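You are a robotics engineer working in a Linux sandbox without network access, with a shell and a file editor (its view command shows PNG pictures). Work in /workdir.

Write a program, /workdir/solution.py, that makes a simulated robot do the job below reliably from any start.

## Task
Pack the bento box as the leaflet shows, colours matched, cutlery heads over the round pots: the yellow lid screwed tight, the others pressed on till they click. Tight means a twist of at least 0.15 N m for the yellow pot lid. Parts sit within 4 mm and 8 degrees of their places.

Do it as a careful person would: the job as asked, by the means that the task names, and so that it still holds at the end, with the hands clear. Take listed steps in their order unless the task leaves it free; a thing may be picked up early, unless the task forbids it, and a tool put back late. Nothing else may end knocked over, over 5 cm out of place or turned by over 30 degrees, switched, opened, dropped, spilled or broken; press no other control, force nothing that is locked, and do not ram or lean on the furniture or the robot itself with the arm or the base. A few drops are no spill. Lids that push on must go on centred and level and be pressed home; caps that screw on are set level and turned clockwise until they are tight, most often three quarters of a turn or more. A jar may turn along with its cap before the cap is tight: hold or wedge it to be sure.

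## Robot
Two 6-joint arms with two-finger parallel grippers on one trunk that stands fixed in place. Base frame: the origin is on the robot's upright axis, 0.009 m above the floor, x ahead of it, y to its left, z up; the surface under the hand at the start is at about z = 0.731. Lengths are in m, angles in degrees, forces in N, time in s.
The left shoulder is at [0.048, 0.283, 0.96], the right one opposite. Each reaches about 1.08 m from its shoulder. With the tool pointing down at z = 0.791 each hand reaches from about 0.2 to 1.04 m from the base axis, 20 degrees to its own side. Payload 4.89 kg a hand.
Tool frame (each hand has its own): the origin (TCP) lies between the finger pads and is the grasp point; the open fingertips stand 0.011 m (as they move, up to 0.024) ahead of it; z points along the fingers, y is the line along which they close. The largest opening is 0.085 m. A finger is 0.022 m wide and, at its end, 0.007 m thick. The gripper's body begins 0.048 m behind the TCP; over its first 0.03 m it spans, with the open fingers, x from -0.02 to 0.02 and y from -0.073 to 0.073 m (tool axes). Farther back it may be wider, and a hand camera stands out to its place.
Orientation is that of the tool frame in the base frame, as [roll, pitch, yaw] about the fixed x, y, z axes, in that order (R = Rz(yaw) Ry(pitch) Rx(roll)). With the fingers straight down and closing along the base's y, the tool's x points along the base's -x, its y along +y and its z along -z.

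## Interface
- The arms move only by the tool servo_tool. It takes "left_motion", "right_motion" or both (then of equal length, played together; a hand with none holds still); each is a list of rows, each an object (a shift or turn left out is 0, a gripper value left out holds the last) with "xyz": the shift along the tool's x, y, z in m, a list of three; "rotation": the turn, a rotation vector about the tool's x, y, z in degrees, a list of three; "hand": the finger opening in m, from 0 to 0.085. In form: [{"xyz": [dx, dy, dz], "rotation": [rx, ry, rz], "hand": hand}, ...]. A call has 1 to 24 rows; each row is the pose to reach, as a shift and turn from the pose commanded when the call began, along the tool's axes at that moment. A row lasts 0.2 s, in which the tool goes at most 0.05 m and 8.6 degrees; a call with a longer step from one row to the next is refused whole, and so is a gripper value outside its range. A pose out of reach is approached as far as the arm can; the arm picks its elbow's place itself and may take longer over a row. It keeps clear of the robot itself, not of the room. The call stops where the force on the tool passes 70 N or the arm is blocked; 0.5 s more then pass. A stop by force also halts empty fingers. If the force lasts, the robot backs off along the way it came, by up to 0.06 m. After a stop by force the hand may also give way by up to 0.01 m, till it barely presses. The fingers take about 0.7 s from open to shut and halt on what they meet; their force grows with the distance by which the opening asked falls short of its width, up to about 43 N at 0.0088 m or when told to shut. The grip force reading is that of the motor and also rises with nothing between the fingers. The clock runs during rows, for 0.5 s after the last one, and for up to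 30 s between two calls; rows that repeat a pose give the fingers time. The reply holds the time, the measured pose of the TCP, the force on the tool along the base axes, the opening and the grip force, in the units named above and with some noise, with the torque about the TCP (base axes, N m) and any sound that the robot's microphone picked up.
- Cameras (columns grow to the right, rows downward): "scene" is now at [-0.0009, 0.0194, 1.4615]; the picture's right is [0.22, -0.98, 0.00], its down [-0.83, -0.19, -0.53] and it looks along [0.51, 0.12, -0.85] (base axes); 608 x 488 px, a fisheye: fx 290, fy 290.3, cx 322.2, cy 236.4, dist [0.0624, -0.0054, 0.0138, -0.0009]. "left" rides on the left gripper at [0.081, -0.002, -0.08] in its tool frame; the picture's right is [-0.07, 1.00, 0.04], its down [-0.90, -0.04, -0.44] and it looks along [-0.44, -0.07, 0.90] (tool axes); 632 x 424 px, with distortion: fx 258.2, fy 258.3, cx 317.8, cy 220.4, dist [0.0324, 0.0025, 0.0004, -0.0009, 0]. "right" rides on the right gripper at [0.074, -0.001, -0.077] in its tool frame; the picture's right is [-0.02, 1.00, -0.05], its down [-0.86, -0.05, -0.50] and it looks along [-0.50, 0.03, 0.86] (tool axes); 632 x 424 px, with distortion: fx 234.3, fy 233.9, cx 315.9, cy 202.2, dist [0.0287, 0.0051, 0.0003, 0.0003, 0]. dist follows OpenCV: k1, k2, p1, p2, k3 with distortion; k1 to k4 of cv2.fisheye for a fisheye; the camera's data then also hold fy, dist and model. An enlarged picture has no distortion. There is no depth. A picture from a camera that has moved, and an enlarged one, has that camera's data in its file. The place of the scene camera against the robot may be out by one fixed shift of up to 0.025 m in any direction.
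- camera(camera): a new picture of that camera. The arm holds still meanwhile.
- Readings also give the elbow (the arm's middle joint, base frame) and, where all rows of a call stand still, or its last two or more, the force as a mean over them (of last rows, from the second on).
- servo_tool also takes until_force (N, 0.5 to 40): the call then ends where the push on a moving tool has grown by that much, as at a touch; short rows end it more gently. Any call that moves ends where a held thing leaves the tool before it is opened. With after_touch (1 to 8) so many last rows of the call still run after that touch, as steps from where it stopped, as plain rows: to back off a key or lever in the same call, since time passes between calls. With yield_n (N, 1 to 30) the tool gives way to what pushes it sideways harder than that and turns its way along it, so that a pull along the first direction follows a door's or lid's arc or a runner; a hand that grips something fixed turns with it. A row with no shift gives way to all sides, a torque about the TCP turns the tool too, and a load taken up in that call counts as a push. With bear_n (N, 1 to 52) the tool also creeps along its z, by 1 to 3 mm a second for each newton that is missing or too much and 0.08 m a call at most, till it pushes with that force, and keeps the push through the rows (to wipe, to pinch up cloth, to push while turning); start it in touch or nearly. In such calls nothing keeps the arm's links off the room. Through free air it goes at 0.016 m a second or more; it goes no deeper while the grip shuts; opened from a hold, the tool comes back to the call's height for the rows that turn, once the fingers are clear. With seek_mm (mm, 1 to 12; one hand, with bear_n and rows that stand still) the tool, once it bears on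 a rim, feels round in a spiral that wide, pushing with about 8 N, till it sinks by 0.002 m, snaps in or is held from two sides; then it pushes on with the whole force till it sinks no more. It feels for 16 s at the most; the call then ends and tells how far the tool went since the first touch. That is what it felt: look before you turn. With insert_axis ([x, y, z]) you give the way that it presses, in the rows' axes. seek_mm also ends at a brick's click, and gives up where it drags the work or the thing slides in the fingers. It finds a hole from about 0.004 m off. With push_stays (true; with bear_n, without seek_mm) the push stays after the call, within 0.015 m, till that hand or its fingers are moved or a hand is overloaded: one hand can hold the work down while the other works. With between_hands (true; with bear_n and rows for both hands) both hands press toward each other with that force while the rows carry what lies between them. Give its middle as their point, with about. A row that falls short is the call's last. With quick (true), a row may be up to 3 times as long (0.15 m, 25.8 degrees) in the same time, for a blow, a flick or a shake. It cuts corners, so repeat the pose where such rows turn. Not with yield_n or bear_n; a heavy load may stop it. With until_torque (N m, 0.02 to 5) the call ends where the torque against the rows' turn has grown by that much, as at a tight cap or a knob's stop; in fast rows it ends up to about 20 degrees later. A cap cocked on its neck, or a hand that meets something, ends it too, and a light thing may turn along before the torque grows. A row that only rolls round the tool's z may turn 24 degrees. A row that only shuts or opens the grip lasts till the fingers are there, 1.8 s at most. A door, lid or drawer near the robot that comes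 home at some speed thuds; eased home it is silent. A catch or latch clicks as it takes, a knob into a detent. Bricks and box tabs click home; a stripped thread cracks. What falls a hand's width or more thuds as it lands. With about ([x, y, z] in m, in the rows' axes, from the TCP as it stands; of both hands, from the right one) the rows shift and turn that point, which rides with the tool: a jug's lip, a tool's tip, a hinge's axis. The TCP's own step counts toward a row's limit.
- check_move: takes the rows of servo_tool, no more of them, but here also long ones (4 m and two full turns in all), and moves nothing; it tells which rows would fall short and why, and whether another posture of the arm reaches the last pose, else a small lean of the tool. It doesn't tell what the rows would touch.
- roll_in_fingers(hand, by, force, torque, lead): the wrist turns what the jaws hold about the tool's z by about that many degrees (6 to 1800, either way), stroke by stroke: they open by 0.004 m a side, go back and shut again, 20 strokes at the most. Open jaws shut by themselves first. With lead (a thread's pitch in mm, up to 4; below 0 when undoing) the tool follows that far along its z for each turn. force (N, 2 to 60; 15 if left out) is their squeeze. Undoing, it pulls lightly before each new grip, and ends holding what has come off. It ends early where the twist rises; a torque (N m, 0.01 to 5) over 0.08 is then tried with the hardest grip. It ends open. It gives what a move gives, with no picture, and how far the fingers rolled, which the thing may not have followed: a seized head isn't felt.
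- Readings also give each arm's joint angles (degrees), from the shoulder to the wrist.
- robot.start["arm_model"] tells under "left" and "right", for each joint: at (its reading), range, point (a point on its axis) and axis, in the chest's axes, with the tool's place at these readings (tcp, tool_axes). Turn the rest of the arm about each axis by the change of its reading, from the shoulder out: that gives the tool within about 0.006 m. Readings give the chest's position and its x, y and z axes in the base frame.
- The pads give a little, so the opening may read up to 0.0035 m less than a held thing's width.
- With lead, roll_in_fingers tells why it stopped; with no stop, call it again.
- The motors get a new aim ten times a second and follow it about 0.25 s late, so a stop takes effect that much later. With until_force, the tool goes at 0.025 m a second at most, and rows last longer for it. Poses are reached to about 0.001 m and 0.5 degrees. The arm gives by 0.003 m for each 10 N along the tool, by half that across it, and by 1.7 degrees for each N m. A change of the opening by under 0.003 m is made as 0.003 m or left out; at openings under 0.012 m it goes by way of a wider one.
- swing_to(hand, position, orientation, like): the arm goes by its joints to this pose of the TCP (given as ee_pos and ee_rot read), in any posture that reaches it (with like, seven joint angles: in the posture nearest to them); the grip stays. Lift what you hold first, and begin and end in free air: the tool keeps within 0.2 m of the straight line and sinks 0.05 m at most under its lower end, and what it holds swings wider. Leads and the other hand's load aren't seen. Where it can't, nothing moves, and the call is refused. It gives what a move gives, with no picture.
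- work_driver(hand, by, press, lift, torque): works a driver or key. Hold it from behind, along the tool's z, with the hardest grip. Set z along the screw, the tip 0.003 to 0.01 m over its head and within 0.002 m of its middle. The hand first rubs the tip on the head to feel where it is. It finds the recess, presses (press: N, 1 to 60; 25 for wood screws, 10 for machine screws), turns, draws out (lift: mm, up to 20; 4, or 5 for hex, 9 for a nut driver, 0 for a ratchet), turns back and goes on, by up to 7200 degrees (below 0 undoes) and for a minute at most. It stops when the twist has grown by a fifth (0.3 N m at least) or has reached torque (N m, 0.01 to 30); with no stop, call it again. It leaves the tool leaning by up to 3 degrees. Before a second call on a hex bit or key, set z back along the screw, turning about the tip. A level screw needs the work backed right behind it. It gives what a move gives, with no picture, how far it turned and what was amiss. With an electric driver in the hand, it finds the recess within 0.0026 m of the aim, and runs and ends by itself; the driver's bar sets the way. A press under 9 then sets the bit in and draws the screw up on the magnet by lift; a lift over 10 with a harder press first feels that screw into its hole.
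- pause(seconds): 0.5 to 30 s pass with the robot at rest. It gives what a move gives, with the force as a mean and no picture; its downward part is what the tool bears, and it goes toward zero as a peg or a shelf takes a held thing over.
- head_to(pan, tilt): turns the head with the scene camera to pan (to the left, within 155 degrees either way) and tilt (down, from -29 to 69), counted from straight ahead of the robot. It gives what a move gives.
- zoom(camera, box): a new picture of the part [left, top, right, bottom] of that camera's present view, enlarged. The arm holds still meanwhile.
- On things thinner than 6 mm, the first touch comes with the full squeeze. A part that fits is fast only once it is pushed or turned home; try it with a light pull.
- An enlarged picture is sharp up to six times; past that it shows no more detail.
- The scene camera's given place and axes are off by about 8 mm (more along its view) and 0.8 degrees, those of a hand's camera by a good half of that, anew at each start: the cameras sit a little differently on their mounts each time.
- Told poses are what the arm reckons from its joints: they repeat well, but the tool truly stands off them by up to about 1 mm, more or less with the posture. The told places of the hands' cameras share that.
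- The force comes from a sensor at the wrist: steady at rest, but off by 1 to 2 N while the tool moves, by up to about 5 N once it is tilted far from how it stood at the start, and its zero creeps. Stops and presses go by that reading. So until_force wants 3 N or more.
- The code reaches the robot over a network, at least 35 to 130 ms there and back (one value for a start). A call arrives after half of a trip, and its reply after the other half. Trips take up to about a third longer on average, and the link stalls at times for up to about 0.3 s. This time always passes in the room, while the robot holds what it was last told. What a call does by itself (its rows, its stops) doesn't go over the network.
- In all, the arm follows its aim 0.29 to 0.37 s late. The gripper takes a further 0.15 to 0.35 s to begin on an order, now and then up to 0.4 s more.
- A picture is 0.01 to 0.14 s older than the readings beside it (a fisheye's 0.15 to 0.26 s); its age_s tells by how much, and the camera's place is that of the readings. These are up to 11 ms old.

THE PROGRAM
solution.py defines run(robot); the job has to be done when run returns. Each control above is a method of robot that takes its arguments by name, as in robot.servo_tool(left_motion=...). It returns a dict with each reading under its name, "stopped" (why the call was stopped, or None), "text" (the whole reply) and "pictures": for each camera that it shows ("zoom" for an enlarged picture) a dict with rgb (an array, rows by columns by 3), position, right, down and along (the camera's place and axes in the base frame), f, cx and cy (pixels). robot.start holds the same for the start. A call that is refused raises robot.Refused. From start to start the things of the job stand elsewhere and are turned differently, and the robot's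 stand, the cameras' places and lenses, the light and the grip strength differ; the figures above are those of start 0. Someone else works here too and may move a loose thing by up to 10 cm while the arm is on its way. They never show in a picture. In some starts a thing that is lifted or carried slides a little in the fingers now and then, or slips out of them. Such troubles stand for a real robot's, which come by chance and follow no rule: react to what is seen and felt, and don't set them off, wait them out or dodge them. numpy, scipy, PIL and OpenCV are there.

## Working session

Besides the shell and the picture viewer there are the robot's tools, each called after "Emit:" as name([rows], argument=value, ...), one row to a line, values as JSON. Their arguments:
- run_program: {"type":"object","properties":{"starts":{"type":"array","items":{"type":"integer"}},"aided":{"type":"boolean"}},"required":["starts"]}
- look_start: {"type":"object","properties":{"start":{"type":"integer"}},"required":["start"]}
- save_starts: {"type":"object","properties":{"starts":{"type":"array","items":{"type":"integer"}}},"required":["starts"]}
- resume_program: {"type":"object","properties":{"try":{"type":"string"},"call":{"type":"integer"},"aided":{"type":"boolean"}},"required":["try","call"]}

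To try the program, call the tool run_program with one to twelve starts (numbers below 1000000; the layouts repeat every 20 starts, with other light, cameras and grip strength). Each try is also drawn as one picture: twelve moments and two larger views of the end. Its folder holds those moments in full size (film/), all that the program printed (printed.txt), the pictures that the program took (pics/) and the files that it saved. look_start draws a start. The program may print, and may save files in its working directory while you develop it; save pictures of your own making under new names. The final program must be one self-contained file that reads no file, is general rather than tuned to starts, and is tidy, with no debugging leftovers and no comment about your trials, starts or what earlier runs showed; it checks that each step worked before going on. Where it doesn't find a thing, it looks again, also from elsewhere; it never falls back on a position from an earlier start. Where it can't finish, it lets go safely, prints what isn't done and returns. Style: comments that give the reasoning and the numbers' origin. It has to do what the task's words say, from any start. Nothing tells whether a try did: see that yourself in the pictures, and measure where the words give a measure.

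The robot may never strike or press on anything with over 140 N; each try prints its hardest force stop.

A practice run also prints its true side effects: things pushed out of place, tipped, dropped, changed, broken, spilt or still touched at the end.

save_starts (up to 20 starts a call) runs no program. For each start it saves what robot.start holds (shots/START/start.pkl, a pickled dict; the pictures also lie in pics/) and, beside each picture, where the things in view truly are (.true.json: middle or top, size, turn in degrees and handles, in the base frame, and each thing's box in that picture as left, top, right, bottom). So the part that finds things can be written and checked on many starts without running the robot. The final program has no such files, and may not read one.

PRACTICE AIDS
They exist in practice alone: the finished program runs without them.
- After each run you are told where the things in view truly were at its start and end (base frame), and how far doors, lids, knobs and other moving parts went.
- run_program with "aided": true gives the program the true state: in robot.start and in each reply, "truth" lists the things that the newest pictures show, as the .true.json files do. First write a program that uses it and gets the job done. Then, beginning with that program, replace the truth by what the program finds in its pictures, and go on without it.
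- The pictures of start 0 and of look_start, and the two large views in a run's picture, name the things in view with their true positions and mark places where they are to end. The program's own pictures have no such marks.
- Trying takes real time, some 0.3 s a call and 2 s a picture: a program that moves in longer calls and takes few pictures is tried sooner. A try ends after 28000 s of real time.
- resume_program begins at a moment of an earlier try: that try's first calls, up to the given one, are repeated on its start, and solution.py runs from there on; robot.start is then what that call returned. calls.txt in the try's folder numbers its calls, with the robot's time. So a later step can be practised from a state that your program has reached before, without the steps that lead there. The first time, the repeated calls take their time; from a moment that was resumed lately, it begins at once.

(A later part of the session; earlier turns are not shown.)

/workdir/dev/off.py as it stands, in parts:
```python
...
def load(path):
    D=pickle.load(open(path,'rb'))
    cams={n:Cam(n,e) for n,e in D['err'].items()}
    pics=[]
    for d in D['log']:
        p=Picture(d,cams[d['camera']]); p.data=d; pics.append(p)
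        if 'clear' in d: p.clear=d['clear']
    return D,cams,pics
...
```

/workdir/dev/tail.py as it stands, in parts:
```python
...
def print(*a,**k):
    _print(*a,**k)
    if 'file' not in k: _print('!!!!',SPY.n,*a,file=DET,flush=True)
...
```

Emit:
run_program(starts=[300,301,302,303,304,305,306,307,308,309,313,317])

```text
start 300: the program ran to its end; ended at 1172 s after 633 calls; force stops 0; side effects: none; picture: runs/094_start300/film.png
truly, at the start (base frame, m): bento box middle [0.504, 0.025, 0.769], turned -91.0 degrees; ice pack middle [0.371, -0.044, 0.754], turned 178.0 degrees; divider middle [0.541, -0.193, 0.76], turned 81.0 degrees; divider middle [0.578, -0.199, 0.76], turned 81.0 degrees; lettuce tub middle [0.671, -0.272, 0.751], turned 143.0 degrees; mince tub middle [0.34, -0.192, 0.751], turned -157.0 degrees; salsa pot middle [0.396, -0.312, 0.751], turned -88.0 degrees; dressing pot middle [0.668, -0.004, 0.751], turned 33.0 degrees; travel fork middle [0.345, 0.497, 0.736], turned -89.0 degrees; travel spoon middle [0.428, 0.261, 0.736], turned -77.0 degrees; cutlery rest middle [0.558, 0.434, 0.739], turned -11.0 degrees; green tub lid middle [0.474, -0.16, 0.737], turned -109.0 degrees; brown tub lid middle [0.717, -0.443, 0.737], turned 179.0 degrees; red pot lid middle [0.502, -0.358, 0.737], turned -173.0 degrees; yellow pot lid middle [0.54, -0.463, 0.737], turned -97.0 degrees; bento lid middle [0.598, 0.269, 0.75], turned 3.0 degrees
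truly, at the end (base frame, m): bento box middle [0.509, 0.025, 0.769], turned -90.0 degrees; divider middle [0.509, 0.087, 0.758], turned 89.0 degrees; divider middle [0.507, -0.036, 0.758], turned 90.0 degrees; lettuce tub middle [0.554, 0.086, 0.755], turned -90.0 degrees; dressing pot middle [0.464, -0.036, 0.755], turned 27.0 degrees; travel spoon middle [0.495, 0.028, 0.795], turned -90.0 degrees; cutlery rest middle [0.509, 0.026, 0.789], turned -91.0 degrees; green tub lid middle [0.554, 0.086, 0.773], turned -90.0 degrees; bento lid middle [0.509, 0.025, 0.817], turned 90.0 degrees
the ice pack slipped in the fingers; trying again
the fallen ice pack has to be set down for another grasp; trying again
the brown lid slipped in the fingers; trying again
the brown lid is no longer where it was seen; trying again
The bento box is packed and shut.

start 301: the program ran to its end; ended at 1713 s after 878 calls; force stops 0; side effects: none; picture: runs/094_start301/film.png
truly, at the start (base frame, m): bento box middle [0.474, 0.026, 0.778], turned 180.0 degrees; ice pack middle [0.309, -0.051, 0.764], turned 1.0 degrees; divider middle [0.425, -0.519, 0.769], turned -48.0 degrees; divider middle [0.398, -0.544, 0.769], turned -48.0 degrees; lettuce tub middle [0.529, -0.24, 0.761], turned 106.0 degrees; mince tub middle [0.33, -0.218, 0.761], turned -40.0 degrees; salsa pot middle [0.618, -0.139, 0.761], turned -33.0 degrees; dressing pot middle [0.389, -0.396, 0.761], turned 44.0 degrees; travel fork middle [0.354, 0.366, 0.746], turned -102.0 degrees; travel spoon middle [0.342, 0.156, 0.746], turned 72.0 degrees; cutlery rest middle [0.481, 0.337, 0.749], turned -97.0 degrees; green tub lid middle [0.648, -0.463, 0.747], turned -33.0 degrees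; brown tub lid middle [0.558, -0.367, 0.747], turned -79.0 degrees; red pot lid middle [0.456, -0.109, 0.747], turned 178.0 degrees; yellow pot lid middle [0.417, -0.309, 0.747], turned -177.0 degrees; bento lid middle [0.631, 0.279, 0.76], turned -100.0 degrees
truly, at the end (base frame, m): bento box middle [0.477, 0.026, 0.778], turned 179.0 degrees; ice pack middle [0.477, 0.025, 0.768], turned 179.0 degrees; divider middle [0.536, 0.026, 0.768], turned 0.0 degrees; divider middle [0.418, 0.026, 0.768], turned -1.0 degrees; lettuce tub middle [0.536, -0.018, 0.765], turned 179.0 degrees; mince tub middle [0.537, 0.069, 0.765], turned -1.0 degrees; salsa pot middle [0.416, -0.018, 0.765], turned 57.0 degrees; dressing pot middle [0.418, 0.071, 0.765], turned 128.0 degrees; travel fork middle [0.354, 0.366, 0.746], turned -102.0 degrees; travel spoon middle [0.342, 0.156, 0.746], turned 72.0 degrees; cutlery rest middle [0.481, 0.337, 0.749], turned -97.0 degrees; green tub lid middle [0.536, -0.018, 0.782], turned 0.0 degrees; brown tub lid middle [0.537, 0.069, 0.782], turned -1.0 degrees; red pot lid middle [0.456, -0.109, 0.747], turned 178.0 degrees; yellow pot lid middle [0.418, 0.071, 0.782], turned 73.0 degrees; bento lid middle [0.631, 0.279, 0.76], turned -100.0 degrees
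the mince tub is no longer where it was seen; trying again
the red lid is no longer where it was seen; trying again
the red lid is no longer where it was seen; trying again
the red lid is no longer where it was seen; trying again
the red lid is no longer where it was seen; trying again
the red lid is no longer where it was seen; trying again
the red lid is no longer where it was seen; trying again
the red lid is not where it was seen; trying again
the overturned red lid is not where it was seen; trying again
no red lid is to be seen; trying again
the overturned red lid is not where it was seen; trying again
the overturned red lid is not where it was seen; trying again
no red lid is to be seen; trying again
no red lid is to be seen; trying again
no red lid is to be seen; trying again
Giving up: no red lid is to be seen.  Not done: red lid, cutlery rest, spoon, fork, box lid.

start 302: the program ran to its end; ended at 1153 s after 630 calls; force stops 0; side effects: none; picture: runs/094_start302/film.png
truly, at the start (base frame, m): bento box middle [0.68, 0.01, 0.769], turned -95.0 degrees; ice pack middle [0.539, 0.074, 0.754], turned 163.0 degrees; divider middle [0.487, -0.132, 0.759], turned -4.0 degrees; divider middle [0.496, -0.171, 0.759], turned -4.0 degrees; lettuce tub middle [0.61, -0.198, 0.751], turned 62.0 degrees; mince tub middle [0.81, -0.157, 0.751], turned -109.0 degrees; salsa pot middle [0.734, -0.363, 0.751], turned 88.0 degrees; dressing pot middle [0.72, -0.186, 0.751], turned 103.0 degrees; travel fork middle [0.5, 0.459, 0.736], turned -86.0 degrees; travel spoon middle [0.469, 0.129, 0.736], turned -105.0 degrees; cutlery rest middle [0.569, 0.324, 0.738], turned -99.0 degrees; green tub lid middle [0.512, -0.42, 0.737], turned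 51.0 degrees; brown tub lid middle [0.56, -0.298, 0.737], turned 176.0 degrees; red pot lid middle [0.805, -0.439, 0.737], turned 3.0 degrees; yellow pot lid middle [0.722, -0.526, 0.737], turned 158.0 degrees; bento lid middle [0.751, 0.328, 0.75], turned 180.0 degrees
truly, at the end (base frame, m): bento box middle [0.683, 0.013, 0.769], turned -95.0 degrees; ice pack middle [0.682, 0.013, 0.758], turned 85.0 degrees; divider middle [0.689, 0.075, 0.758], turned 84.0 degrees; divider middle [0.677, -0.047, 0.758], turned 85.0 degrees; lettuce tub middle [0.734, 0.071, 0.755], turned 85.0 degrees; mince tub middle [0.644, 0.079, 0.755], turned -95.0 degrees; dressing pot middle [0.633, -0.044, 0.755], turned 95.0 degrees; travel fork middle [0.699, 0.012, 0.795], turned -95.0 degrees; travel spoon middle [0.67, 0.014, 0.795], turned -95.0 degrees; cutlery rest middle [0.684, 0.013, 0.789], turned -95.0 degrees; bento lid middle [0.683, 0.013, 0.818], turned -95.0 degrees
the red lid slipped in the fingers; trying again
the red lid has to be set down for another grasp; trying again
the cutlery rest slipped in the fingers; trying again
The bento box is packed and shut.

start 303: the program ran to its end; ended at 1016 s after 574 calls; force stops 0; side effects: none; picture: runs/094_start303/film.png
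truly, at the start (base frame, m): bento box middle [0.553, -0.025, 0.781], turned -167.0 degrees; ice pack middle [0.385, -0.187, 0.767], turned 164.0 degrees; divider middle [0.602, -0.279, 0.772], turned 105.0 degrees; divider middle [0.638, -0.269, 0.772], turned 105.0 degrees; lettuce tub middle [0.511, -0.275, 0.764], turned -92.0 degrees; mince tub middle [0.385, -0.336, 0.764], turned 157.0 degrees; salsa pot middle [0.643, -0.523, 0.764], turned 115.0 degrees; dressing pot middle [0.72, -0.229, 0.764], turned 30.0 degrees; travel fork middle [0.361, 0.277, 0.749], turned -103.0 degrees; travel spoon middle [0.338, 0.089, 0.749], turned -96.0 degrees; cutlery rest middle [0.425, 0.239, 0.751], turned -100.0 degrees; green tub lid middle [0.376, -0.476, 0.75], turned 119.0 degrees; brown tub lid middle [0.66, -0.441, 0.75], turned 24.0 degrees; red pot lid middle [0.469, -0.536, 0.75], turned 130.0 degrees; yellow pot lid middle [0.463, -0.609, 0.75], turned -99.0 degrees; bento lid middle [0.618, 0.205, 0.763], turned 178.0 degrees
truly, at the end (base frame, m): bento box middle [0.558, -0.023, 0.781], turned -167.0 degrees; ice pack middle [0.558, -0.022, 0.771], turned 13.0 degrees; divider middle [0.5, -0.036, 0.771], turned -166.0 degrees; divider middle [0.617, -0.01, 0.771], turned -168.0 degrees; lettuce tub middle [0.627, -0.053, 0.768], turned -167.0 degrees; mince tub middle [0.608, 0.034, 0.768], turned -167.0 degrees; salsa pot middle [0.508, -0.081, 0.768], turned 34.0 degrees; dressing pot middle [0.489, 0.007, 0.768], turned -56.0 degrees; travel fork middle [0.562, -0.037, 0.806], turned -167.0 degrees; travel spoon middle [0.556, -0.009, 0.806], turned -167.0 degrees; cutlery rest middle [0.558, -0.023, 0.801], turned -167.0 degrees; green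 tub lid middle [0.627, -0.053, 0.785], turned -167.0 degrees; brown tub lid middle [0.608, 0.034, 0.785], turned 12.0 degrees; bento lid middle [0.558, -0.023, 0.829], turned -167.0 degrees; divider rack middle [0.62, -0.274, 0.753], turned -75.0 degrees
The bento box is packed and shut.

start 304: the program ran to its end; ended at 1258 s after 682 calls; force stops 0; side effects: none; picture: runs/094_start304/film.png
truly, at the start (base frame, m): bento box middle [0.589, 0.079, 0.783], turned 105.0 degrees; ice pack middle [0.451, 0.013, 0.768], turned 21.0 degrees; divider middle [0.74, -0.12, 0.774], turned 88.0 degrees; divider middle [0.777, -0.121, 0.774], turned 88.0 degrees; lettuce tub middle [0.615, -0.111, 0.765], turned 60.0 degrees; mince tub middle [0.542, -0.211, 0.765], turned -15.0 degrees; salsa pot middle [0.768, 0.03, 0.765], turned 77.0 degrees; dressing pot middle [0.556, -0.428, 0.765], turned 49.0 degrees; travel fork middle [0.386, 0.455, 0.751], turned -84.0 degrees; travel spoon middle [0.399, 0.23, 0.751], turned 101.0 degrees; cutlery rest middle [0.529, 0.363, 0.753], turned -99.0 degrees; green tub lid middle [0.746, -0.262, 0.752], turned -85.0 degrees; brown tub lid middle [0.646, -0.238, 0.752], turned 178.0 degrees; red pot lid middle [0.527, -0.342, 0.752], turned 41.0 degrees; yellow pot lid middle [0.467, -0.116, 0.752], turned 91.0 degrees; bento lid middle [0.717, 0.413, 0.764], turned -1.0 degrees
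truly, at the end (base frame, m): bento box middle [0.591, 0.079, 0.783], turned 105.0 degrees; ice pack middle [0.592, 0.079, 0.773], turned 105.0 degrees; divider middle [0.606, 0.021, 0.773], turned -76.0 degrees; divider middle [0.577, 0.135, 0.773], turned -74.0 degrees; lettuce tub middle [0.564, 0.01, 0.77], turned -75.0 degrees; mince tub middle [0.648, 0.032, 0.77], turned -75.0 degrees; salsa pot middle [0.534, 0.125, 0.77], turned 106.0 degrees; travel fork middle [0.578, 0.074, 0.807], turned 105.0 degrees; travel spoon middle [0.605, 0.082, 0.807], turned 105.0 degrees; cutlery rest middle [0.591, 0.078, 0.802], turned 105.0 degrees; green tub lid middle [0.564, 0.01, 0.786], turned -75.0 degrees; brown tub lid middle [0.648, 0.032, 0.786], turned 104.0 degrees; yellow pot lid middle [0.618, 0.148, 0.786], turned -150.0 degrees; bento lid middle [0.591, 0.079, 0.83], turned -75.0 degrees
the salsa pot slipped in the fingers; trying again
the dressing pot slipped in the fingers; trying again
the salsa pot is no longer where it was seen; trying again
the salsa pot is no longer where it was seen; trying again
the salsa pot is no longer where it was seen; trying again
The bento box is packed and shut.

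start 305: the program ran to its end; ended at 991 s after 562 calls; force stops 0; side effects: none; picture: runs/094_start305/film.png
truly, at the start (base frame, m): bento box middle [0.493, 0.083, 0.777], turned -100.0 degrees; ice pack middle [0.317, 0.048, 0.762], turned 4.0 degrees; divider middle [0.673, 0.099, 0.768], turned -111.0 degrees; divider middle [0.638, 0.112, 0.768], turned -111.0 degrees; lettuce tub middle [0.434, -0.171, 0.759], turned -175.0 degrees; mince tub middle [0.627, -0.139, 0.759], turned -131.0 degrees; salsa pot middle [0.377, -0.251, 0.759], turned 175.0 degrees; dressing pot middle [0.572, -0.288, 0.759], turned -53.0 degrees; travel fork middle [0.351, 0.226, 0.744], turned 86.0 degrees; travel spoon middle [0.433, 0.355, 0.744], turned 83.0 degrees; cutlery rest middle [0.534, 0.378, 0.747], turned -101.0 degrees; green tub lid middle [0.47, -0.298, 0.745], turned -32.0 degrees; brown tub lid middle [0.378, -0.398, 0.745], turned 33.0 degrees; red pot lid middle [0.713, -0.354, 0.745], turned -32.0 degrees; yellow pot lid middle [0.624, -0.469, 0.745], turned -151.0 degrees; bento lid middle [0.731, 0.38, 0.758], turned 79.0 degrees
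truly, at the end (base frame, m): bento box middle [0.498, 0.085, 0.777], turned -101.0 degrees; divider middle [0.486, 0.025, 0.767], turned -100.0 degrees; divider middle [0.51, 0.146, 0.767], turned -101.0 degrees; mince tub middle [0.465, 0.154, 0.764], turned -101.0 degrees; travel spoon middle [0.484, 0.088, 0.803], turned -101.0 degrees; cutlery rest middle [0.499, 0.085, 0.797], turned -101.0 degrees; bento lid middle [0.498, 0.085, 0.826], turned 79.0 degrees
The bento box is packed and shut.

start 306: the program ran to its end; ended at 1083 s after 594 calls; force stops 0; side effects: none; picture: runs/094_start306/film.png
truly, at the start (base frame, m): bento box middle [0.564, -0.009, 0.77], turned -90.0 degrees; ice pack middle [0.454, 0.148, 0.756], turned 88.0 degrees; divider middle [0.508, -0.247, 0.761], turned -155.0 degrees; divider middle [0.492, -0.213, 0.761], turned -155.0 degrees; lettuce tub middle [0.603, -0.234, 0.752], turned -93.0 degrees; mince tub middle [0.579, -0.315, 0.752], turned 175.0 degrees; salsa pot middle [0.707, -0.177, 0.752], turned 45.0 degrees; dressing pot middle [0.37, -0.462, 0.752], turned 55.0 degrees; travel fork middle [0.37, 0.03, 0.737], turned 94.0 degrees; travel spoon middle [0.449, 0.419, 0.737], turned 107.0 degrees; cutlery rest middle [0.677, 0.179, 0.74], turned 159.0 degrees; green tub lid middle [0.71, -0.287, 0.738], turned 26.0 degrees; brown tub lid middle [0.436, -0.337, 0.738], turned -151.0 degrees; red pot lid middle [0.649, -0.445, 0.738], turned 166.0 degrees; yellow pot lid middle [0.569, -0.567, 0.738], turned -114.0 degrees; bento lid middle [0.638, 0.421, 0.751], turned 122.0 degrees
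truly, at the end (base frame, m): bento box middle [0.568, -0.007, 0.77], turned -91.0 degrees; ice pack middle [0.569, -0.006, 0.76], turned 89.0 degrees; salsa pot middle [0.612, -0.069, 0.757], turned 45.0 degrees; travel fork middle [0.584, -0.007, 0.796], turned -91.0 degrees; travel spoon middle [0.555, -0.008, 0.796], turned -91.0 degrees; cutlery rest middle [0.569, -0.007, 0.79], turned -91.0 degrees; green tub lid middle [0.613, 0.054, 0.774], turned 89.0 degrees; bento lid middle [0.568, -0.007, 0.818], turned -91.0 degrees; divider rack middle [0.5, -0.23, 0.742], turned 25.0 degrees
the red lid slipped in the fingers; trying again
The bento box is packed and shut.

start 307: the program ran to its end; ended at 1049 s after 582 calls; force stops 0; side effects: none; picture: runs/094_start307/film.png
truly, at the start (base frame, m): bento box middle [0.543, 0.033, 0.785], turned 168.0 degrees; ice pack middle [0.355, 0.044, 0.77], turned 168.0 degrees; divider middle [0.352, -0.171, 0.776], turned -39.0 degrees; divider middle [0.329, -0.199, 0.776], turned -39.0 degrees; lettuce tub middle [0.55, -0.16, 0.767], turned 96.0 degrees; mince tub middle [0.717, -0.189, 0.767], turned -68.0 degrees; salsa pot middle [0.339, -0.429, 0.767], turned 164.0 degrees; dressing pot middle [0.43, -0.31, 0.767], turned -25.0 degrees; travel fork middle [0.343, 0.447, 0.753], turned -92.0 degrees; travel spoon middle [0.345, 0.263, 0.753], turned -104.0 degrees; cutlery rest middle [0.44, 0.3, 0.755], turned -91.0 degrees; green tub lid middle [0.53, -0.308, 0.754], turned 78.0 degrees; brown tub lid middle [0.454, -0.16, 0.754], turned -10.0 degrees; red pot lid middle [0.629, -0.287, 0.754], turned -143.0 degrees; yellow pot lid middle [0.619, -0.413, 0.754], turned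 4.0 degrees; bento lid middle [0.588, 0.308, 0.766], turned -98.0 degrees
truly, at the end (base frame, m): bento box middle [0.546, 0.032, 0.785], turned 168.0 degrees; ice pack middle [0.547, 0.032, 0.775], turned 168.0 degrees; divider middle [0.489, 0.045, 0.775], turned -12.0 degrees; lettuce tub middle [0.596, -0.024, 0.771], turned 168.0 degrees; mince tub middle [0.614, 0.062, 0.771], turned -12.0 degrees; travel fork middle [0.543, 0.017, 0.81], turned 168.0 degrees; travel spoon middle [0.551, 0.045, 0.81], turned 168.0 degrees; cutlery rest middle [0.547, 0.031, 0.804], turned 168.0 degrees; green tub lid middle [0.596, -0.024, 0.788], turned -12.0 degrees; brown tub lid middle [0.614, 0.062, 0.788], turned -13.0 degrees; red pot lid middle [0.478, 0.001, 0.788], turned -65.0 degrees; bento lid middle [0.546, 0.032, 0.832], turned 168.0 degrees
the salsa pot has to be set down for another grasp; trying again
The bento box is packed and shut.

start 308: the program ran to its end; ended at 1096 s after 584 calls; force stops 0; side effects: none; picture: runs/094_start308/film.png
truly, at the start (base frame, m): bento box middle [0.706, -0.012, 0.769], turned -85.0 degrees; ice pack middle [0.538, 0.021, 0.754], turned -3.0 degrees; divider middle [0.643, -0.569, 0.759], turned 92.0 degrees; divider middle [0.682, -0.567, 0.759], turned -88.0 degrees; lettuce tub middle [0.483, -0.189, 0.75], turned -19.0 degrees; mince tub middle [0.556, -0.296, 0.75], turned 81.0 degrees; salsa pot middle [0.753, -0.535, 0.75], turned -82.0 degrees; dressing pot middle [0.535, -0.117, 0.75], turned -11.0 degrees; travel fork middle [0.475, 0.049, 0.735], turned 77.0 degrees; travel spoon middle [0.425, 0.326, 0.735], turned 99.0 degrees; cutlery rest middle [0.499,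 0.269, 0.738], turned -92.0 degrees; green tub lid middle [0.506, -0.379, 0.736], turned -17.0 degrees; brown tub lid middle [0.503, -0.532, 0.736], turned -93.0 degrees; red pot lid middle [0.712, -0.399, 0.736], turned -109.0 degrees; yellow pot lid middle [0.721, -0.284, 0.736], turned 34.0 degrees; bento lid middle [0.68, 0.31, 0.749], turned -94.0 degrees
truly, at the end (base frame, m): bento box middle [0.712, -0.01, 0.769], turned -85.0 degrees; ice pack middle [0.713, -0.01, 0.758], turned -85.0 degrees; lettuce tub middle [0.753, 0.057, 0.755], turned -85.0 degrees; mince tub middle [0.661, 0.049, 0.755], turned -85.0 degrees; dressing pot middle [0.673, -0.076, 0.755], turned -13.0 degrees; travel fork middle [0.728, -0.009, 0.795], turned -85.0 degrees; travel spoon middle [0.697, -0.012, 0.795], turned -85.0 degrees; cutlery rest middle [0.713, -0.011, 0.789], turned -85.0 degrees; green tub lid middle [0.753, 0.057, 0.773], turned -85.0 degrees; red pot lid middle [0.763, -0.068, 0.773], turned -105.0 degrees; yellow pot lid middle [0.673, -0.076, 0.773], turned 179.0 degrees; bento lid middle [0.712, -0.01, 0.818], turned 95.0 degrees
the red lid is no longer where it was seen; trying again
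The bento box is packed and shut.

start 309: the program ran to its end; ended at 1092 s after 597 calls; force stops 0; side effects: none; picture: runs/094_start309/film.png
truly, at the start (base frame, m): bento box middle [0.649, -0.123, 0.771], turned -98.0 degrees; ice pack middle [0.48, 0.03, 0.758], turned -161.0 degrees; divider middle [0.463, -0.553, 0.763], turned -74.0 degrees; divider middle [0.431, -0.562, 0.763], turned -74.0 degrees; lettuce tub middle [0.784, -0.225, 0.755], turned -91.0 degrees; mince tub middle [0.699, -0.356, 0.755], turned -72.0 degrees; salsa pot middle [0.442, -0.354, 0.755], turned -75.0 degrees; dressing pot middle [0.705, -0.429, 0.755], turned 114.0 degrees; travel fork middle [0.459, -0.161, 0.742], turned -115.0 degrees; travel spoon middle [0.478, 0.338, 0.742], turned -81.0 degrees; cutlery rest middle [0.53, 0.232, 0.744], turned -116.0 degrees; green tub lid middle [0.519, -0.319, 0.743], turned 10.0 degrees; brown tub lid middle [0.541, -0.406, 0.743], turned -79.0 degrees; red pot lid middle [0.863, -0.432, 0.743], turned -157.0 degrees; yellow pot lid middle [0.593, -0.595, 0.743], turned -141.0 degrees; bento lid middle [0.736, 0.219, 0.754], turned -123.0 degrees
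truly, at the end (base frame, m): bento box middle [0.605, -0.173, 0.771], turned -96.0 degrees; ice pack middle [0.604, -0.173, 0.762], turned -96.0 degrees; lettuce tub middle [0.651, -0.123, 0.759], turned -96.0 degrees; mince tub middle [0.572, -0.114, 0.759], turned 84.0 degrees; travel fork middle [0.619, -0.174, 0.794], turned -96.0 degrees; travel spoon middle [0.593, -0.172, 0.794], turned -96.0 degrees; cutlery rest middle [0.606, -0.173, 0.789], turned -96.0 degrees; green tub lid middle [0.651, -0.123, 0.774], turned 84.0 degrees; red pot lid middle [0.638, -0.232, 0.775], turned 152.0 degrees; bento lid middle [0.605, -0.173, 0.814], turned -96.0 degrees; divider rack middle [0.447, -0.558, 0.746], turned 106.0 degrees
the views of the box do not agree; looking again
The bento box is packed and shut.

start 313: the program ran to its end; ended at 1103 s after 632 calls; force stops 0; side effects: none; picture: runs/094_start313/film.png
truly, at the start (base frame, m): bento box middle [0.647, 0.074, 0.777], turned -65.0 degrees; ice pack middle [0.472, 0.232, 0.764], turned 10.0 degrees; divider middle [0.653, -0.121, 0.764], turned 75.0 degrees; divider middle [0.709, -0.117, 0.769], turned 74.0 degrees; lettuce tub middle [0.49, -0.274, 0.761], turned 54.0 degrees; mince tub middle [0.775, 0.118, 0.761], turned 90.0 degrees; salsa pot middle [0.513, -0.169, 0.761], turned 82.0 degrees; dressing pot middle [0.777, -0.119, 0.761], turned -56.0 degrees; travel fork middle [0.662, 0.24, 0.747], turned -3.0 degrees; travel spoon middle [0.465, 0.477, 0.747], turned 79.0 degrees; cutlery rest middle [0.522, 0.39, 0.75], turned -94.0 degrees; green tub lid middle [0.513, -0.348, 0.748], turned 23.0 degrees; brown tub lid middle [0.704, -0.287, 0.748],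 turned 105.0 degrees; red pot lid middle [0.469, 0.024, 0.748], turned 120.0 degrees; yellow pot lid middle [0.625, -0.411, 0.748], turned 12.0 degrees; bento lid middle [0.725, 0.428, 0.76], turned 57.0 degrees
truly, at the end (base frame, m): bento box middle [0.649, 0.076, 0.777], turned -65.0 degrees; ice pack middle [0.65, 0.077, 0.768], turned 115.0 degrees; divider middle [0.626, 0.126, 0.768], turned -64.0 degrees; divider middle [0.674, 0.026, 0.768], turned -65.0 degrees; mince tub middle [0.588, 0.109, 0.765], turned -65.0 degrees; dressing pot middle [0.637, 0.008, 0.765], turned -44.0 degrees; travel fork middle [0.662, 0.083, 0.801], turned -64.0 degrees; travel spoon middle [0.639, 0.069, 0.801], turned -64.0 degrees; cutlery rest middle [0.65, 0.076, 0.795], turned -65.0 degrees; red pot lid middle [0.711, 0.042, 0.781], turned 141.0 degrees; bento lid middle [0.649, 0.076, 0.821], turned -65.0 degrees
the ice pack slipped in the fingers; trying again
the dressing pot does not go in; trying again
the red lid is no longer where it was seen; trying again
The bento box is packed and shut.

start 317: the program ran to its end; ended at 1105 s after 598 calls; force stops 0; side effects: none; picture: runs/094_start317/film.png
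truly, at the start (base frame, m): bento box middle [0.604, -0.027, 0.784], turned -8.0 degrees; ice pack middle [0.39, -0.081, 0.77], turned -143.0 degrees; divider middle [0.638, -0.278, 0.775], turned 122.0 degrees; divider middle [0.67, -0.259, 0.775], turned 122.0 degrees; lettuce tub middle [0.517, -0.269, 0.767], turned -78.0 degrees; mince tub middle [0.326, -0.298, 0.767], turned -48.0 degrees; salsa pot middle [0.483, -0.44, 0.767], turned 44.0 degrees; dressing pot middle [0.361, -0.424, 0.767], turned -156.0 degrees; travel fork middle [0.375, 0.35, 0.752], turned 78.0 degrees; travel spoon middle [0.33, 0.104, 0.752], turned -89.0 degrees; cutlery rest middle [0.461, 0.242, 0.754], turned -98.0 degrees; green tub lid middle [0.568, -0.393, 0.753], turned -85.0 degrees; brown tub lid middle [0.41, -0.268, 0.753], turned -65.0 degrees; red pot lid middle [0.559, -0.578, 0.753], turned -57.0 degrees; yellow pot lid middle [0.766, -0.399, 0.753], turned -86.0 degrees; bento lid middle [0.658, 0.295, 0.766], turned 163.0 degrees
truly, at the end (base frame, m): bento box middle [0.606, -0.026, 0.784], turned -7.0 degrees; ice pack middle [0.607, -0.027, 0.774], turned -7.0 degrees; divider middle [0.667, -0.034, 0.774], turned 174.0 degrees; divider middle [0.548, -0.018, 0.774], turned 172.0 degrees; lettuce tub middle [0.552, 0.025, 0.771], turned -7.0 degrees; cutlery rest middle [0.607, -0.026, 0.803], turned -7.0 degrees; green tub lid middle [0.552, 0.025, 0.788], turned -8.0 degrees; brown tub lid middle [0.541, -0.062, 0.788], turned -7.0 degrees; yellow pot lid middle [0.662, -0.077, 0.788], turned 83.0 degrees; bento lid middle [0.606, -0.026, 0.831], turned 173.0 degrees
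the salsa pot is no longer where it was seen; trying again
The bento box is packed and shut.
```

```bash
cd /workdir && cat > /tmp/near.py <<'E'
import json,glob,sys,numpy as np
run=sys.argv[1]; P=np.array(eval(sys.argv[2]))
for f in sorted(glob.glob(f'/workdir/runs/{run}/pics/*zoom.json')):
    d=json.load(open(f)); d=d.get('camera',d) if isinstance(d.get('camera'),dict) else d
    v=P-np.array(d['position']); r=np.linalg.norm(v)
    if v@np.array(d['along'])/r>0.99 and r<0.3: print(f[-13:-10],'%.0f'%(r*1000),end='; ')
E
python3 /tmp/near.py 094_start301 "[0.456,-0.109,0.747]"; sed -n 32,218p src/b_vision.py
```

```text
416 239; 418 203; 420 203; 428 241; 430 203; 432 203; 439 241; 441 204; 443 204; 530 242; 532 204; 534 204; 542 242; 544 204; 546 204; 553 241; 555 204; 557 204; 605 241; 607 204; 608 204; class Picture:
    """An enlarged, and so undistorted, picture.  camera.error corrects the told camera pose."""

    def __init__(self, data, camera):
        self.rgb = data['rgb'].astype(np.float32) / 255
        # A bright camera clips the ice pack's blue; it is restored from the other two channels.
        r, g, b = np.moveaxis(self.rgb, -1, 0)
        b[:] = np.where(b > 0.94, np.maximum(b, g + 0.7 * (g - r)), b)
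        self.smooth = cv2.GaussianBlur(self.rgb, (0, 0), 1.0)
        self.f, self.centre = data['f'], np.array([data['cx'], data['cy']])
        self.told, self.camera = told_pose(data), camera
        self.clear = np.zeros(self.rgb.shape[:2], np.uint8)
        self.clear[3:-3, 3:-3] = 1

    @property
    def pose(self):
        return self.told @ self.camera.error

    def pixels(self, points):
        """Where points given in the camera's frame are seen."""
        return self.f * points[..., :2] / np.maximum(points[..., 2:], 0.004) + self.centre

    def project(self, points):
        return self.pixels(apply(inverse(self.pose), points))

    def shows(self, pixels):
        return sample(self.clear, pixels) > 0

    def hide(self, points):
        """Leave out of all fits what lies behind the hull of these points."""
        hull = cv2.convexHull(np.clip(self.project(points), -20000, 20000).astype(np.int32))
        cv2.fillConvexPoly(self.clear, hull, 0)

    def coloured(self, pixels, colour):
        rgb = sample(self.smooth, pixels)
        hsv = cv2.cvtColor(rgb.reshape(-1, 1, 3), cv2.COLOR_RGB2HSV).reshape(rgb.shape)
        return has_colour(hsv, colour)


def told_pose(data):
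    pose = pose_of(data['position'])
    pose[:3, :3] = Rotation.from_matrix(
        np.c_[data['right'], data['down'], data['along']]).as_matrix()
    return pose


def cue_values(rgb, cues):
    """Each edge sample's own cue; the samples run along the first axis."""
    values = np.zeros(rgb.shape[:-1], np.float32)
    for index, cue in enumerate(CUES.values()):
        if (cues == index).any():
            values[cues == index] = cue(*np.moveaxis(rgb[cues == index], -1, 0))
    return values


# ------------------------------------------------------------------------------- edge fitting

def find_edges(picture, pixels, normals, cues, reach):
    """Along each normal, the offset in pixels of the edge where the cue falls, or NaN."""
    steps = np.arange(-np.ceil(reach) - 3, np.ceil(reach) + 3.1, 0.5)
    line = pixels[:, None] + steps[:, None] * normals[:, None]
    aside = (normals[:, ::-1] * (1.2, -1.2))[:, None]
    profile = sum(sample(picture.rgb, line + k * aside) for k in (-1, 0, 1)) / 3
    profile = gaussian_filter1d(profile, 1.0, axis=1)
    value, clear = cue_values(profile, cues), picture.shows(line)
    fall = ((value[:, :-6] - value[:, 6:]) * (clear[:, :-6] & clear[:, 6:]))[:, 3:-3]
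    best = (np.sqrt(np.maximum(fall, 0)) * (1 - 0.4 * abs(steps[6:-6]) / reach)).argmax(1)
    rows = np.arange(len(pixels))
    # The cue is not linear in the colours, so the edge's exact place is the middle of the
    # colour change itself.
    change = np.diff(profile[rows[:, None], best[:, None] + np.arange(1, 12)], axis=1)
    weight = np.maximum((change * change.sum(1, keepdims=True)).sum(2), 0) ** 2 + 1e-20
    offset = steps[best + 6] + (weight * np.arange(-2.25, 2.5, 0.5)).sum(1) / weight.sum(1)
    return np.where(fall[rows, best] > 0.05, offset, np.nan)


class Matches:
    """A shape's contour points paired with the edges found near them in one picture."""

    def __init__(self, shape, picture, to_camera, reach):
        points, across, contour = shape.outline(inverse(to_camera)[:3, 3])
        pixels = picture.pixels(apply(to_camera, points))
        seen = contour & picture.shows(pixels)
        self.picture, self.expected = picture, shape.side[seen]
        points, pixels = points[seen], pixels[seen]
        along = picture.pixels(apply(to_camera, points + shape.along[seen])) - pixels
        outward = picture.pixels(apply(to_camera, points + across[seen])) - pixels
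        normals = unit(along[:, ::-1] * (1, -1))
        per_mm = (normals * outward).sum(1)
        normals, per_mm = normals * np.sign(per_mm)[:, None], abs(per_mm)
        offset = np.zeros(0)
        if seen.any():
            offset = find_edges(picture, pixels, normals, shape.cue[seen],
                                max(2.0, reach * np.median(per_mm)))
        found = np.isfinite(offset)
        self.sides, self.points = self.expected[found], points[found]
        self.normals, self.per_mm = normals[found], per_mm[found]
        self.edges = pixels[found] + offset[found, None] * self.normals

    def misses(self, to_camera):
        """Distances to the edges in mm (a pixel counts as 0.6 mm at the most)."""
        pixels = self.picture.pixels(apply(to_camera, self.points))
        return ((pixels - self.edges) * self.normals).sum(1) / np.maximum(self.per_mm, 1.7)


def fit_edges(shape, pictures, to_camera, spread, reach):
    """Fit the numbers x in to_camera(x, picture), each known beforehand to within its spread.

    The search narrows from reach (mm) down to 1 mm.  Returns x and the support: the share of the
    contour in view that then lies on an edge, with a short end worth as much as a long side.
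    """
    # The last unknown is a swelling of the whole outline, as blur and bloom cause it.
    spread = np.append(spread, 0.15)
    x = np.zeros(len(spread))

    def misses(x):
        *numbers, swelling = x * spread
        return swelling + np.concatenate([m.misses(to_camera(np.array(numbers), m.picture))
                                          for m in matches])

    for width in [reach] + [w for w in (8.0, 5.0, 3.0, 1.8) if w < reach] + [1.0, 1.0]:
        matches = [Matches(shape, p, to_camera((x * spread)[:-1], p), width) for p in pictures]
        for _ in range(5):
            miss = misses(x)
            if len(miss) < 8:
                return (x * spread)[:-1], 0.0
            slope = np.array([misses(x + 1e-3 * e) - miss for e in np.eye(len(x))]).T / 1e-3
            weight = 1 / (1 + (miss / (0.35 * width)) ** 2) ** 2
            # Neighbouring edge points err alike: a picture counts as 40 points good to 0.15 mm.
            weight *= min(1, 40 * len(pictures) / len(miss)) / (0.15 * width) ** 2
            x -= np.linalg.solve((slope.T * weight) @ slope + np.eye(len(x)),
                                 (slope.T * weight) @ miss + x)
    hits = np.concatenate([m.sides for m in matches])[abs(misses(x)) < 0.45]
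    expected = np.bincount(np.concatenate([m.expected for m in matches]))
    worth = np.minimum(expected, max(8, expected.sum() / 7))
    return (x * spread)[:-1], (worth[hits] / expected[hits]).sum() / worth.sum()


def sized(pose, scale):
    """The map from a shape's nominal millimetres to metres."""
    return pose @ np.diag([scale * MM] * 3 + [1])


def fit_pose(shape, scale, pictures, pose, shift, turn, reach=5.0, pivot=None):
    """Refine a pose that is known to within shift (mm) and turn (degrees) in a pivot's axes."""
    pivot = pose if pivot is None else pivot
    from_pivot = inverse(pivot) @ pose
    views = {picture: inverse(picture.pose) @ pivot for picture in pictures}
    model = sized(from_pivot, scale)
    x, support = fit_edges(shape, pictures, lambda x, p: views[p] @ twist(x[:3], x[3:]) @ model,
                           np.r_[np.multiply(shift, MM), np.radians(turn)], reach)
    return pivot @ twist(x[:3], x[3:]) @ from_pivot, support


def fit_standing(shape, scale, pictures, pose, reach=5.0, rise=0.3):
    """Refine the pose of a thing that stands level at a known height."""
    return fit_pose(shape, scale, pictures, pose, (8, 8, rise),
                    (0, 0, 8 if shape.symmetry else 0), reach)


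def colour_match(shape, scale, picture, pose):
    """The share of the shape's worst patch that shows its colour."""
    shares = []
    eye = apply(inverse(sized(pose, scale)), picture.pose[:3, 3])
    for colour, points, facing in shape.patches:
        if unit(eye - points[0]) @ facing > 0.3:
            pixels = picture.project(apply(sized(pose, scale), points))
            seen = picture.shows(pixels)
            shares.append((picture.coloured(pixels, colour) & seen).sum()
                          / max(seen.sum(), 0.5 * len(points)))
    return min(shares, default=0)


def contour_match(shape, scale, picture, poses, gap, samples):
    """For each pose, how clearly the cue falls from gap mm inside the contour to gap outside."""
    every = np.linspace(0, len(shape.points) - 1, samples).astype(int)
    to_camera = inverse(picture.pose) @ sized(poses, scale)
    points, across, contour = shape.outline(inverse(to_camera)[:, :3, 3], every)
    turns, shifts = to_camera[:, :3, :3].swapaxes(1, 2), to_camera[:, None, :3, 3]
    pixels = np.array([picture.pixels((points + out * across) @ turns + shifts)
                       for out in (-min(gap, 0.6 * shape.half.min()), gap)])
    seen = contour & picture.shows(pixels).all(0)
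    values = cue_values(np.moveaxis(sample(picture.smooth, pixels), 2, 0), shape.cue[every])
    fall = np.clip((values[:, 0] - values[:, 1]).T / 0.25, 0, 1) * seen
    return fall.sum(1) / np.maximum(seen.sum(1), 0.7 * contour.sum(1) + 1)
```

```bash
cd /workdir; cmp solution.py /tmp/solution_094_final.py && echo same; ls runs/094_start301/pics | sed -n 1,400p | tr '\n' ' '; echo; cat runs/094_start301/printed.txt | tail -40
```

```text
same
000_left.json 000_left.png 000_right.json 000_right.png 000_scene.json 000_scene.png 004_zoom.json 004_zoom.png 005_zoom.json 005_zoom.png 006_zoom.json 006_zoom.png 008_zoom.json 008_zoom.png 011_zoom.json 011_zoom.png 013_zoom.json 013_zoom.png 016_zoom.json 016_zoom.png 018_zoom.json 018_zoom.png 032_zoom.json 032_zoom.png 036_zoom.json 036_zoom.png 039_zoom.json 039_zoom.png 041_zoom.json 041_zoom.png 044_zoom.json 044_zoom.png 046_zoom.json 046_zoom.png 060_zoom.json 060_zoom.png 063_zoom.json 063_zoom.png 064_zoom.json 064_zoom.png 065_zoom.json 065_zoom.png 066_zoom.json 066_zoom.png 067_zoom.json 067_zoom.png 070_zoom.json 070_zoom.png 072_zoom.json 072_zoom.png 074_zoom.json 074_zoom.png 078_zoom.json 078_zoom.png 087_zoom.json 087_zoom.png 088_zoom.json 088_zoom.png 095_zoom.json 095_zoom.png 102_zoom.json 102_zoom.png 104_zoom.json 104_zoom.png 107_zoom.json 107_zoom.png 109_zoom.json 109_zoom.png 111_zoom.json 111_zoom.png 114_zoom.json 114_zoom.png 121_zoom.json 121_zoom.png 122_zoom.json 122_zoom.png 130_zoom.json 130_zoom.png 136_zoom.json 136_zoom.png 138_zoom.json 138_zoom.png 141_zoom.json 141_zoom.png 143_zoom.json 143_zoom.png 145_zoom.json 145_zoom.png 148_zoom.json 148_zoom.png 155_zoom.json 155_zoom.png 156_zoom.json 156_zoom.png 163_zoom.json 163_zoom.png 170_zoom.json 170_zoom.png 172_zoom.json 172_zoom.png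 174_zoom.json 174_zoom.png 176_zoom.json 176_zoom.png 178_zoom.json 178_zoom.png 182_zoom.json 182_zoom.png 188_zoom.json 188_zoom.png 189_zoom.json 189_zoom.png 194_zoom.json 194_zoom.png 200_zoom.json 200_zoom.png 202_zoom.json 202_zoom.png 204_zoom.json 204_zoom.png 207_zoom.json 207_zoom.png 209_zoom.json 209_zoom.png 212_zoom.json 212_zoom.png 219_zoom.json 219_zoom.png 220_zoom.json 220_zoom.png 224_zoom.json 224_zoom.png 230_zoom.json 230_zoom.png 232_zoom.json 232_zoom.png 235_zoom.json 235_zoom.png 237_zoom.json 237_zoom.png 239_zoom.json 239_zoom.png 242_zoom.json 242_zoom.png 246_zoom.json 246_zoom.png 247_zoom.json 247_zoom.png 249_zoom.json 249_zoom.png 252_zoom.json 252_zoom.png 255_zoom.json 255_zoom.png 261_zoom.json 261_zoom.png 262_zoom.json 262_zoom.png 267_zoom.json 267_zoom.png 273_zoom.json 273_zoom.png 275_zoom.json 275_zoom.png 277_zoom.json 277_zoom.png 279_zoom.json 279_zoom.png 281_zoom.json 281_zoom.png 285_zoom.json 285_zoom.png 291_zoom.json 291_zoom.png 292_zoom.json 292_zoom.png 296_zoom.json 296_zoom.png 303_zoom.json 303_zoom.png 305_zoom.json 305_zoom.png 307_zoom.json 307_zoom.png 309_zoom.json 309_zoom.png 311_zoom.json 311_zoom.png 314_zoom.json 314_zoom.png 321_zoom.json 321_zoom.png 323_zoom.json 323_zoom.png 324_zoom.json 324_zoom.png 378_zoom.json 378_zoom.png 380_zoom.json 380_zoom.png 383_zoom.json 383_zoom.png 385_zoom.json 385_zoom.png 387_zoom.json 387_zoom.png 390_zoom.json 390_zoom.png 396_zoom.json 396_zoom.png 398_zoom.json 398_zoom.png 399_zoom.json 399_zoom.png 416_zoom.json 416_zoom.png 418_zoom.json 418_zoom.png 420_zoom.json 420_zoom.png 423_zoom.json 423_zoom.png 428_zoom.json 428_zoom.png 430_zoom.json 430_zoom.png 432_zoom.json 432_zoom.png 435_zoom.json 435_zoom.png 439_zoom.json 439_zoom.png 441_zoom.json 441_zoom.png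 443_zoom.json 443_zoom.png 446_zoom.json 446_zoom.png 451_zoom.json 451_zoom.png 452_zoom.json 452_zoom.png 453_zoom.json 453_zoom.png 455_zoom.json 455_zoom.png 457_zoom.json 457_zoom.png 460_zoom.json 460_zoom.png 463_zoom.json 463_zoom.png 469_zoom.json 469_zoom.png 471_zoom.json 471_zoom.png 472_zoom.json 472_zoom.png 490_zoom.json 490_zoom.png 491_zoom.json 491_zoom.png 492_zoom.json 492_zoom.png 494_zoom.json 494_zoom.png 497_zoom.json 497_zoom.png 499_zoom.json 499_zoom.png 501_zoom.json 501_zoom.png 503_zoom.json 503_zoom.png 506_zoom.json 506_zoom.png 508_zoom.json 508_zoom.png 510_zoom.json 510_zoom.png 512_zoom.json 512_zoom.png 514_zoom.json 514_zoom.png 517_zoom.json 517_zoom.png 519_zoom.json 519_zoom.png 521_zoom.json 521_zoom.png 523_zoom.json 523_zoom.png 525_zoom.json 525_zoom.png 527_zoom.json 527_zoom.png 530_zoom.json 530_zoom.png 532_zoom.json 532_zoom.png 534_zoom.json 534_zoom.png 538_zoom.json 538_zoom.png 542_zoom.json 542_zoom.png 544_zoom.json 544_zoom.png 546_zoom.json 546_zoom.png 549_zoom.json 549_zoom.png 553_zoom.json 553_zoom.png 555_zoom.json 555_zoom.png 557_zoom.json 557_zoom.png 560_zoom.json 560_zoom.png 564_zoom.json 564_zoom.png 565_zoom.json 565_zoom.png 566_zoom.json 566_zoom.png 569_zoom.json 569_zoom.png 572_zoom.json 572_zoom.png 574_zoom.json 574_zoom.png 576_zoom.json 576_zoom.png 578_zoom.json 578_zoom.png 580_zoom.json 580_zoom.png 582_zoom.json 582_zoom.png 584_zoom.json 584_zoom.png 586_zoom.json 586_zoom.png 588_zoom.json 588_zoom.png 591_zoom.json 591_zoom.png 593_zoom.json 593_zoom.png 595_zoom.json 595_zoom.png 597_zoom.json 597_zoom.png 599_zoom.json 599_zoom.png 601_zoom.json 601_zoom.png 605_zoom.json 605_zoom.png 607_zoom.json 607_zoom.png 608_zoom.json 608_zoom.png 610_zoom.json 610_zoom.png 611_zoom.json 611_zoom.png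 615_zoom.json 615_zoom.png 616_zoom.json 616_zoom.png 617_zoom.json 617_zoom.png 619_zoom.json 619_zoom.png 622_zoom.json 622_zoom.png 624_zoom.json 624_zoom.png 626_zoom.json 626_zoom.png 628_zoom.json 628_zoom.png 631_zoom.json 631_zoom.png 633_zoom.json 633_zoom.png 635_zoom.json 635_zoom.png 637_zoom.json 637_zoom.png 639_zoom.json 639_zoom.png 642_zoom.json 642_zoom.png 644_zoom.json 644_zoom.png 646_zoom.json 646_zoom.png 
the mince tub is no longer where it was seen; trying again
the red lid is no longer where it was seen; trying again
the red lid is no longer where it was seen; trying again
the red lid is no longer where it was seen; trying again
the red lid is no longer where it was seen; trying again
the red lid is no longer where it was seen; trying again
the red lid is no longer where it was seen; trying again
the red lid is not where it was seen; trying again
the overturned red lid is not where it was seen; trying again
no red lid is to be seen; trying again
the overturned red lid is not where it was seen; trying again
the overturned red lid is not where it was seen; trying again
no red lid is to be seen; trying again
no red lid is to be seen; trying again
no red lid is to be seen; trying again
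Giving up: no red lid is to be seen.  Not done: red lid, cutlery rest, spoon, fork, box lid.
```

```bash
cd /workdir; grep -n "def \|^class " src/e_job.py; wc -l src/*.py
```

```text
16:class Part:
70:class Packer(Workplace):
71:    def __init__(self, robot):
78:    def in_frame(self, x, y, z, yaw=0.0):
81:    def stance(self, shape):
85:    def place_of(self, name):
96:    def obstacles(self, pose):
103:    def room(self, tool, opening, pose):
113:    def gap(self, name, pose, place):
122:    def best_grasp(self, name, pose):
166:    def hide_packed(self, pictures):
171:    def ways(self):
175:    def recognise(self, picture, pose, distance, heights):
178:        def rated(name, quality, place):
199:    def way_up(self, picture, matches):
209:    def forget(self, pose):
212:    def note(self, name, pose):
216:    def doubt(self, name, pose, reason):
221:    def wanted(self):
225:    def sweep(self):
244:    def look_about(self):
256:    def approach(self):
290:    def grips(self, hand, name):
300:    def drag_clear(self, hand, name, pose):
302:        def merit(shift):
321:    def take(self, name, pose, grasp):
363:    def lift(self, hand, name, pose):
368:    def before_leaflet(self, tool, half=0):
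375:    def second_grasp(self, name, pose, offer):
388:    def hand_over(self, giver, name, held):
413:    def carry_height(self, name):
419:    def over(self, goal, name, held):
422:    def goal_for(self, hand, name, held, like=None):
431:    def find_box(self, hand, tool, aside=0.0, cover=None):
448:    def sight_held(self, hand, name, held):
454:        def fit(along, drop, free_along, free_drop):
459:        def merit(entry):
471:    def remeasure(self, name, pictures, shift):
480:    def sight(self, hand, name, held):
496:    def lower(self, hand, goal, part, nudges, seek=False, slid=0.0):
500:        def height():       # the pads give by 0.1 mm a newton
503:        def set_down(tool):
521:    def box_is_there(self, hand, name, held):
528:    def off_the_wall(self, name, goal, held):
536:    def nudges(self, name, goal):
545:    def set_in(self, hand, name, held):
571:    def put_down(self, hand, name, tool):
583:    def set_aside(self, hand, name, held, place):
591:    def free_place(self, hand, name, pose, held):
593:        def standing(x, y):
598:        def merit(place):
608:    def let_go(self, hand, name):
619:    def withdraw(self, hand):
624:    def lean_on(self, hand, name, yaw):
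644:    def press_home(self, hand, name, clicks):
659:    def screw_tight(self, hand):
663:        def stroke(force, torque):
674:    def inspect(self, hand, name):
704:    def bring_in(self, hand, name, pose):
729:    def pack_one(self):
751:    def pack(self):
   457 src/a_shapes.py
   298 src/b_vision.py
   218 src/c_hands.py
   311 src/d_scene.py
   765 src/e_job.py
    15 src/f_run.py
  2064 total
```

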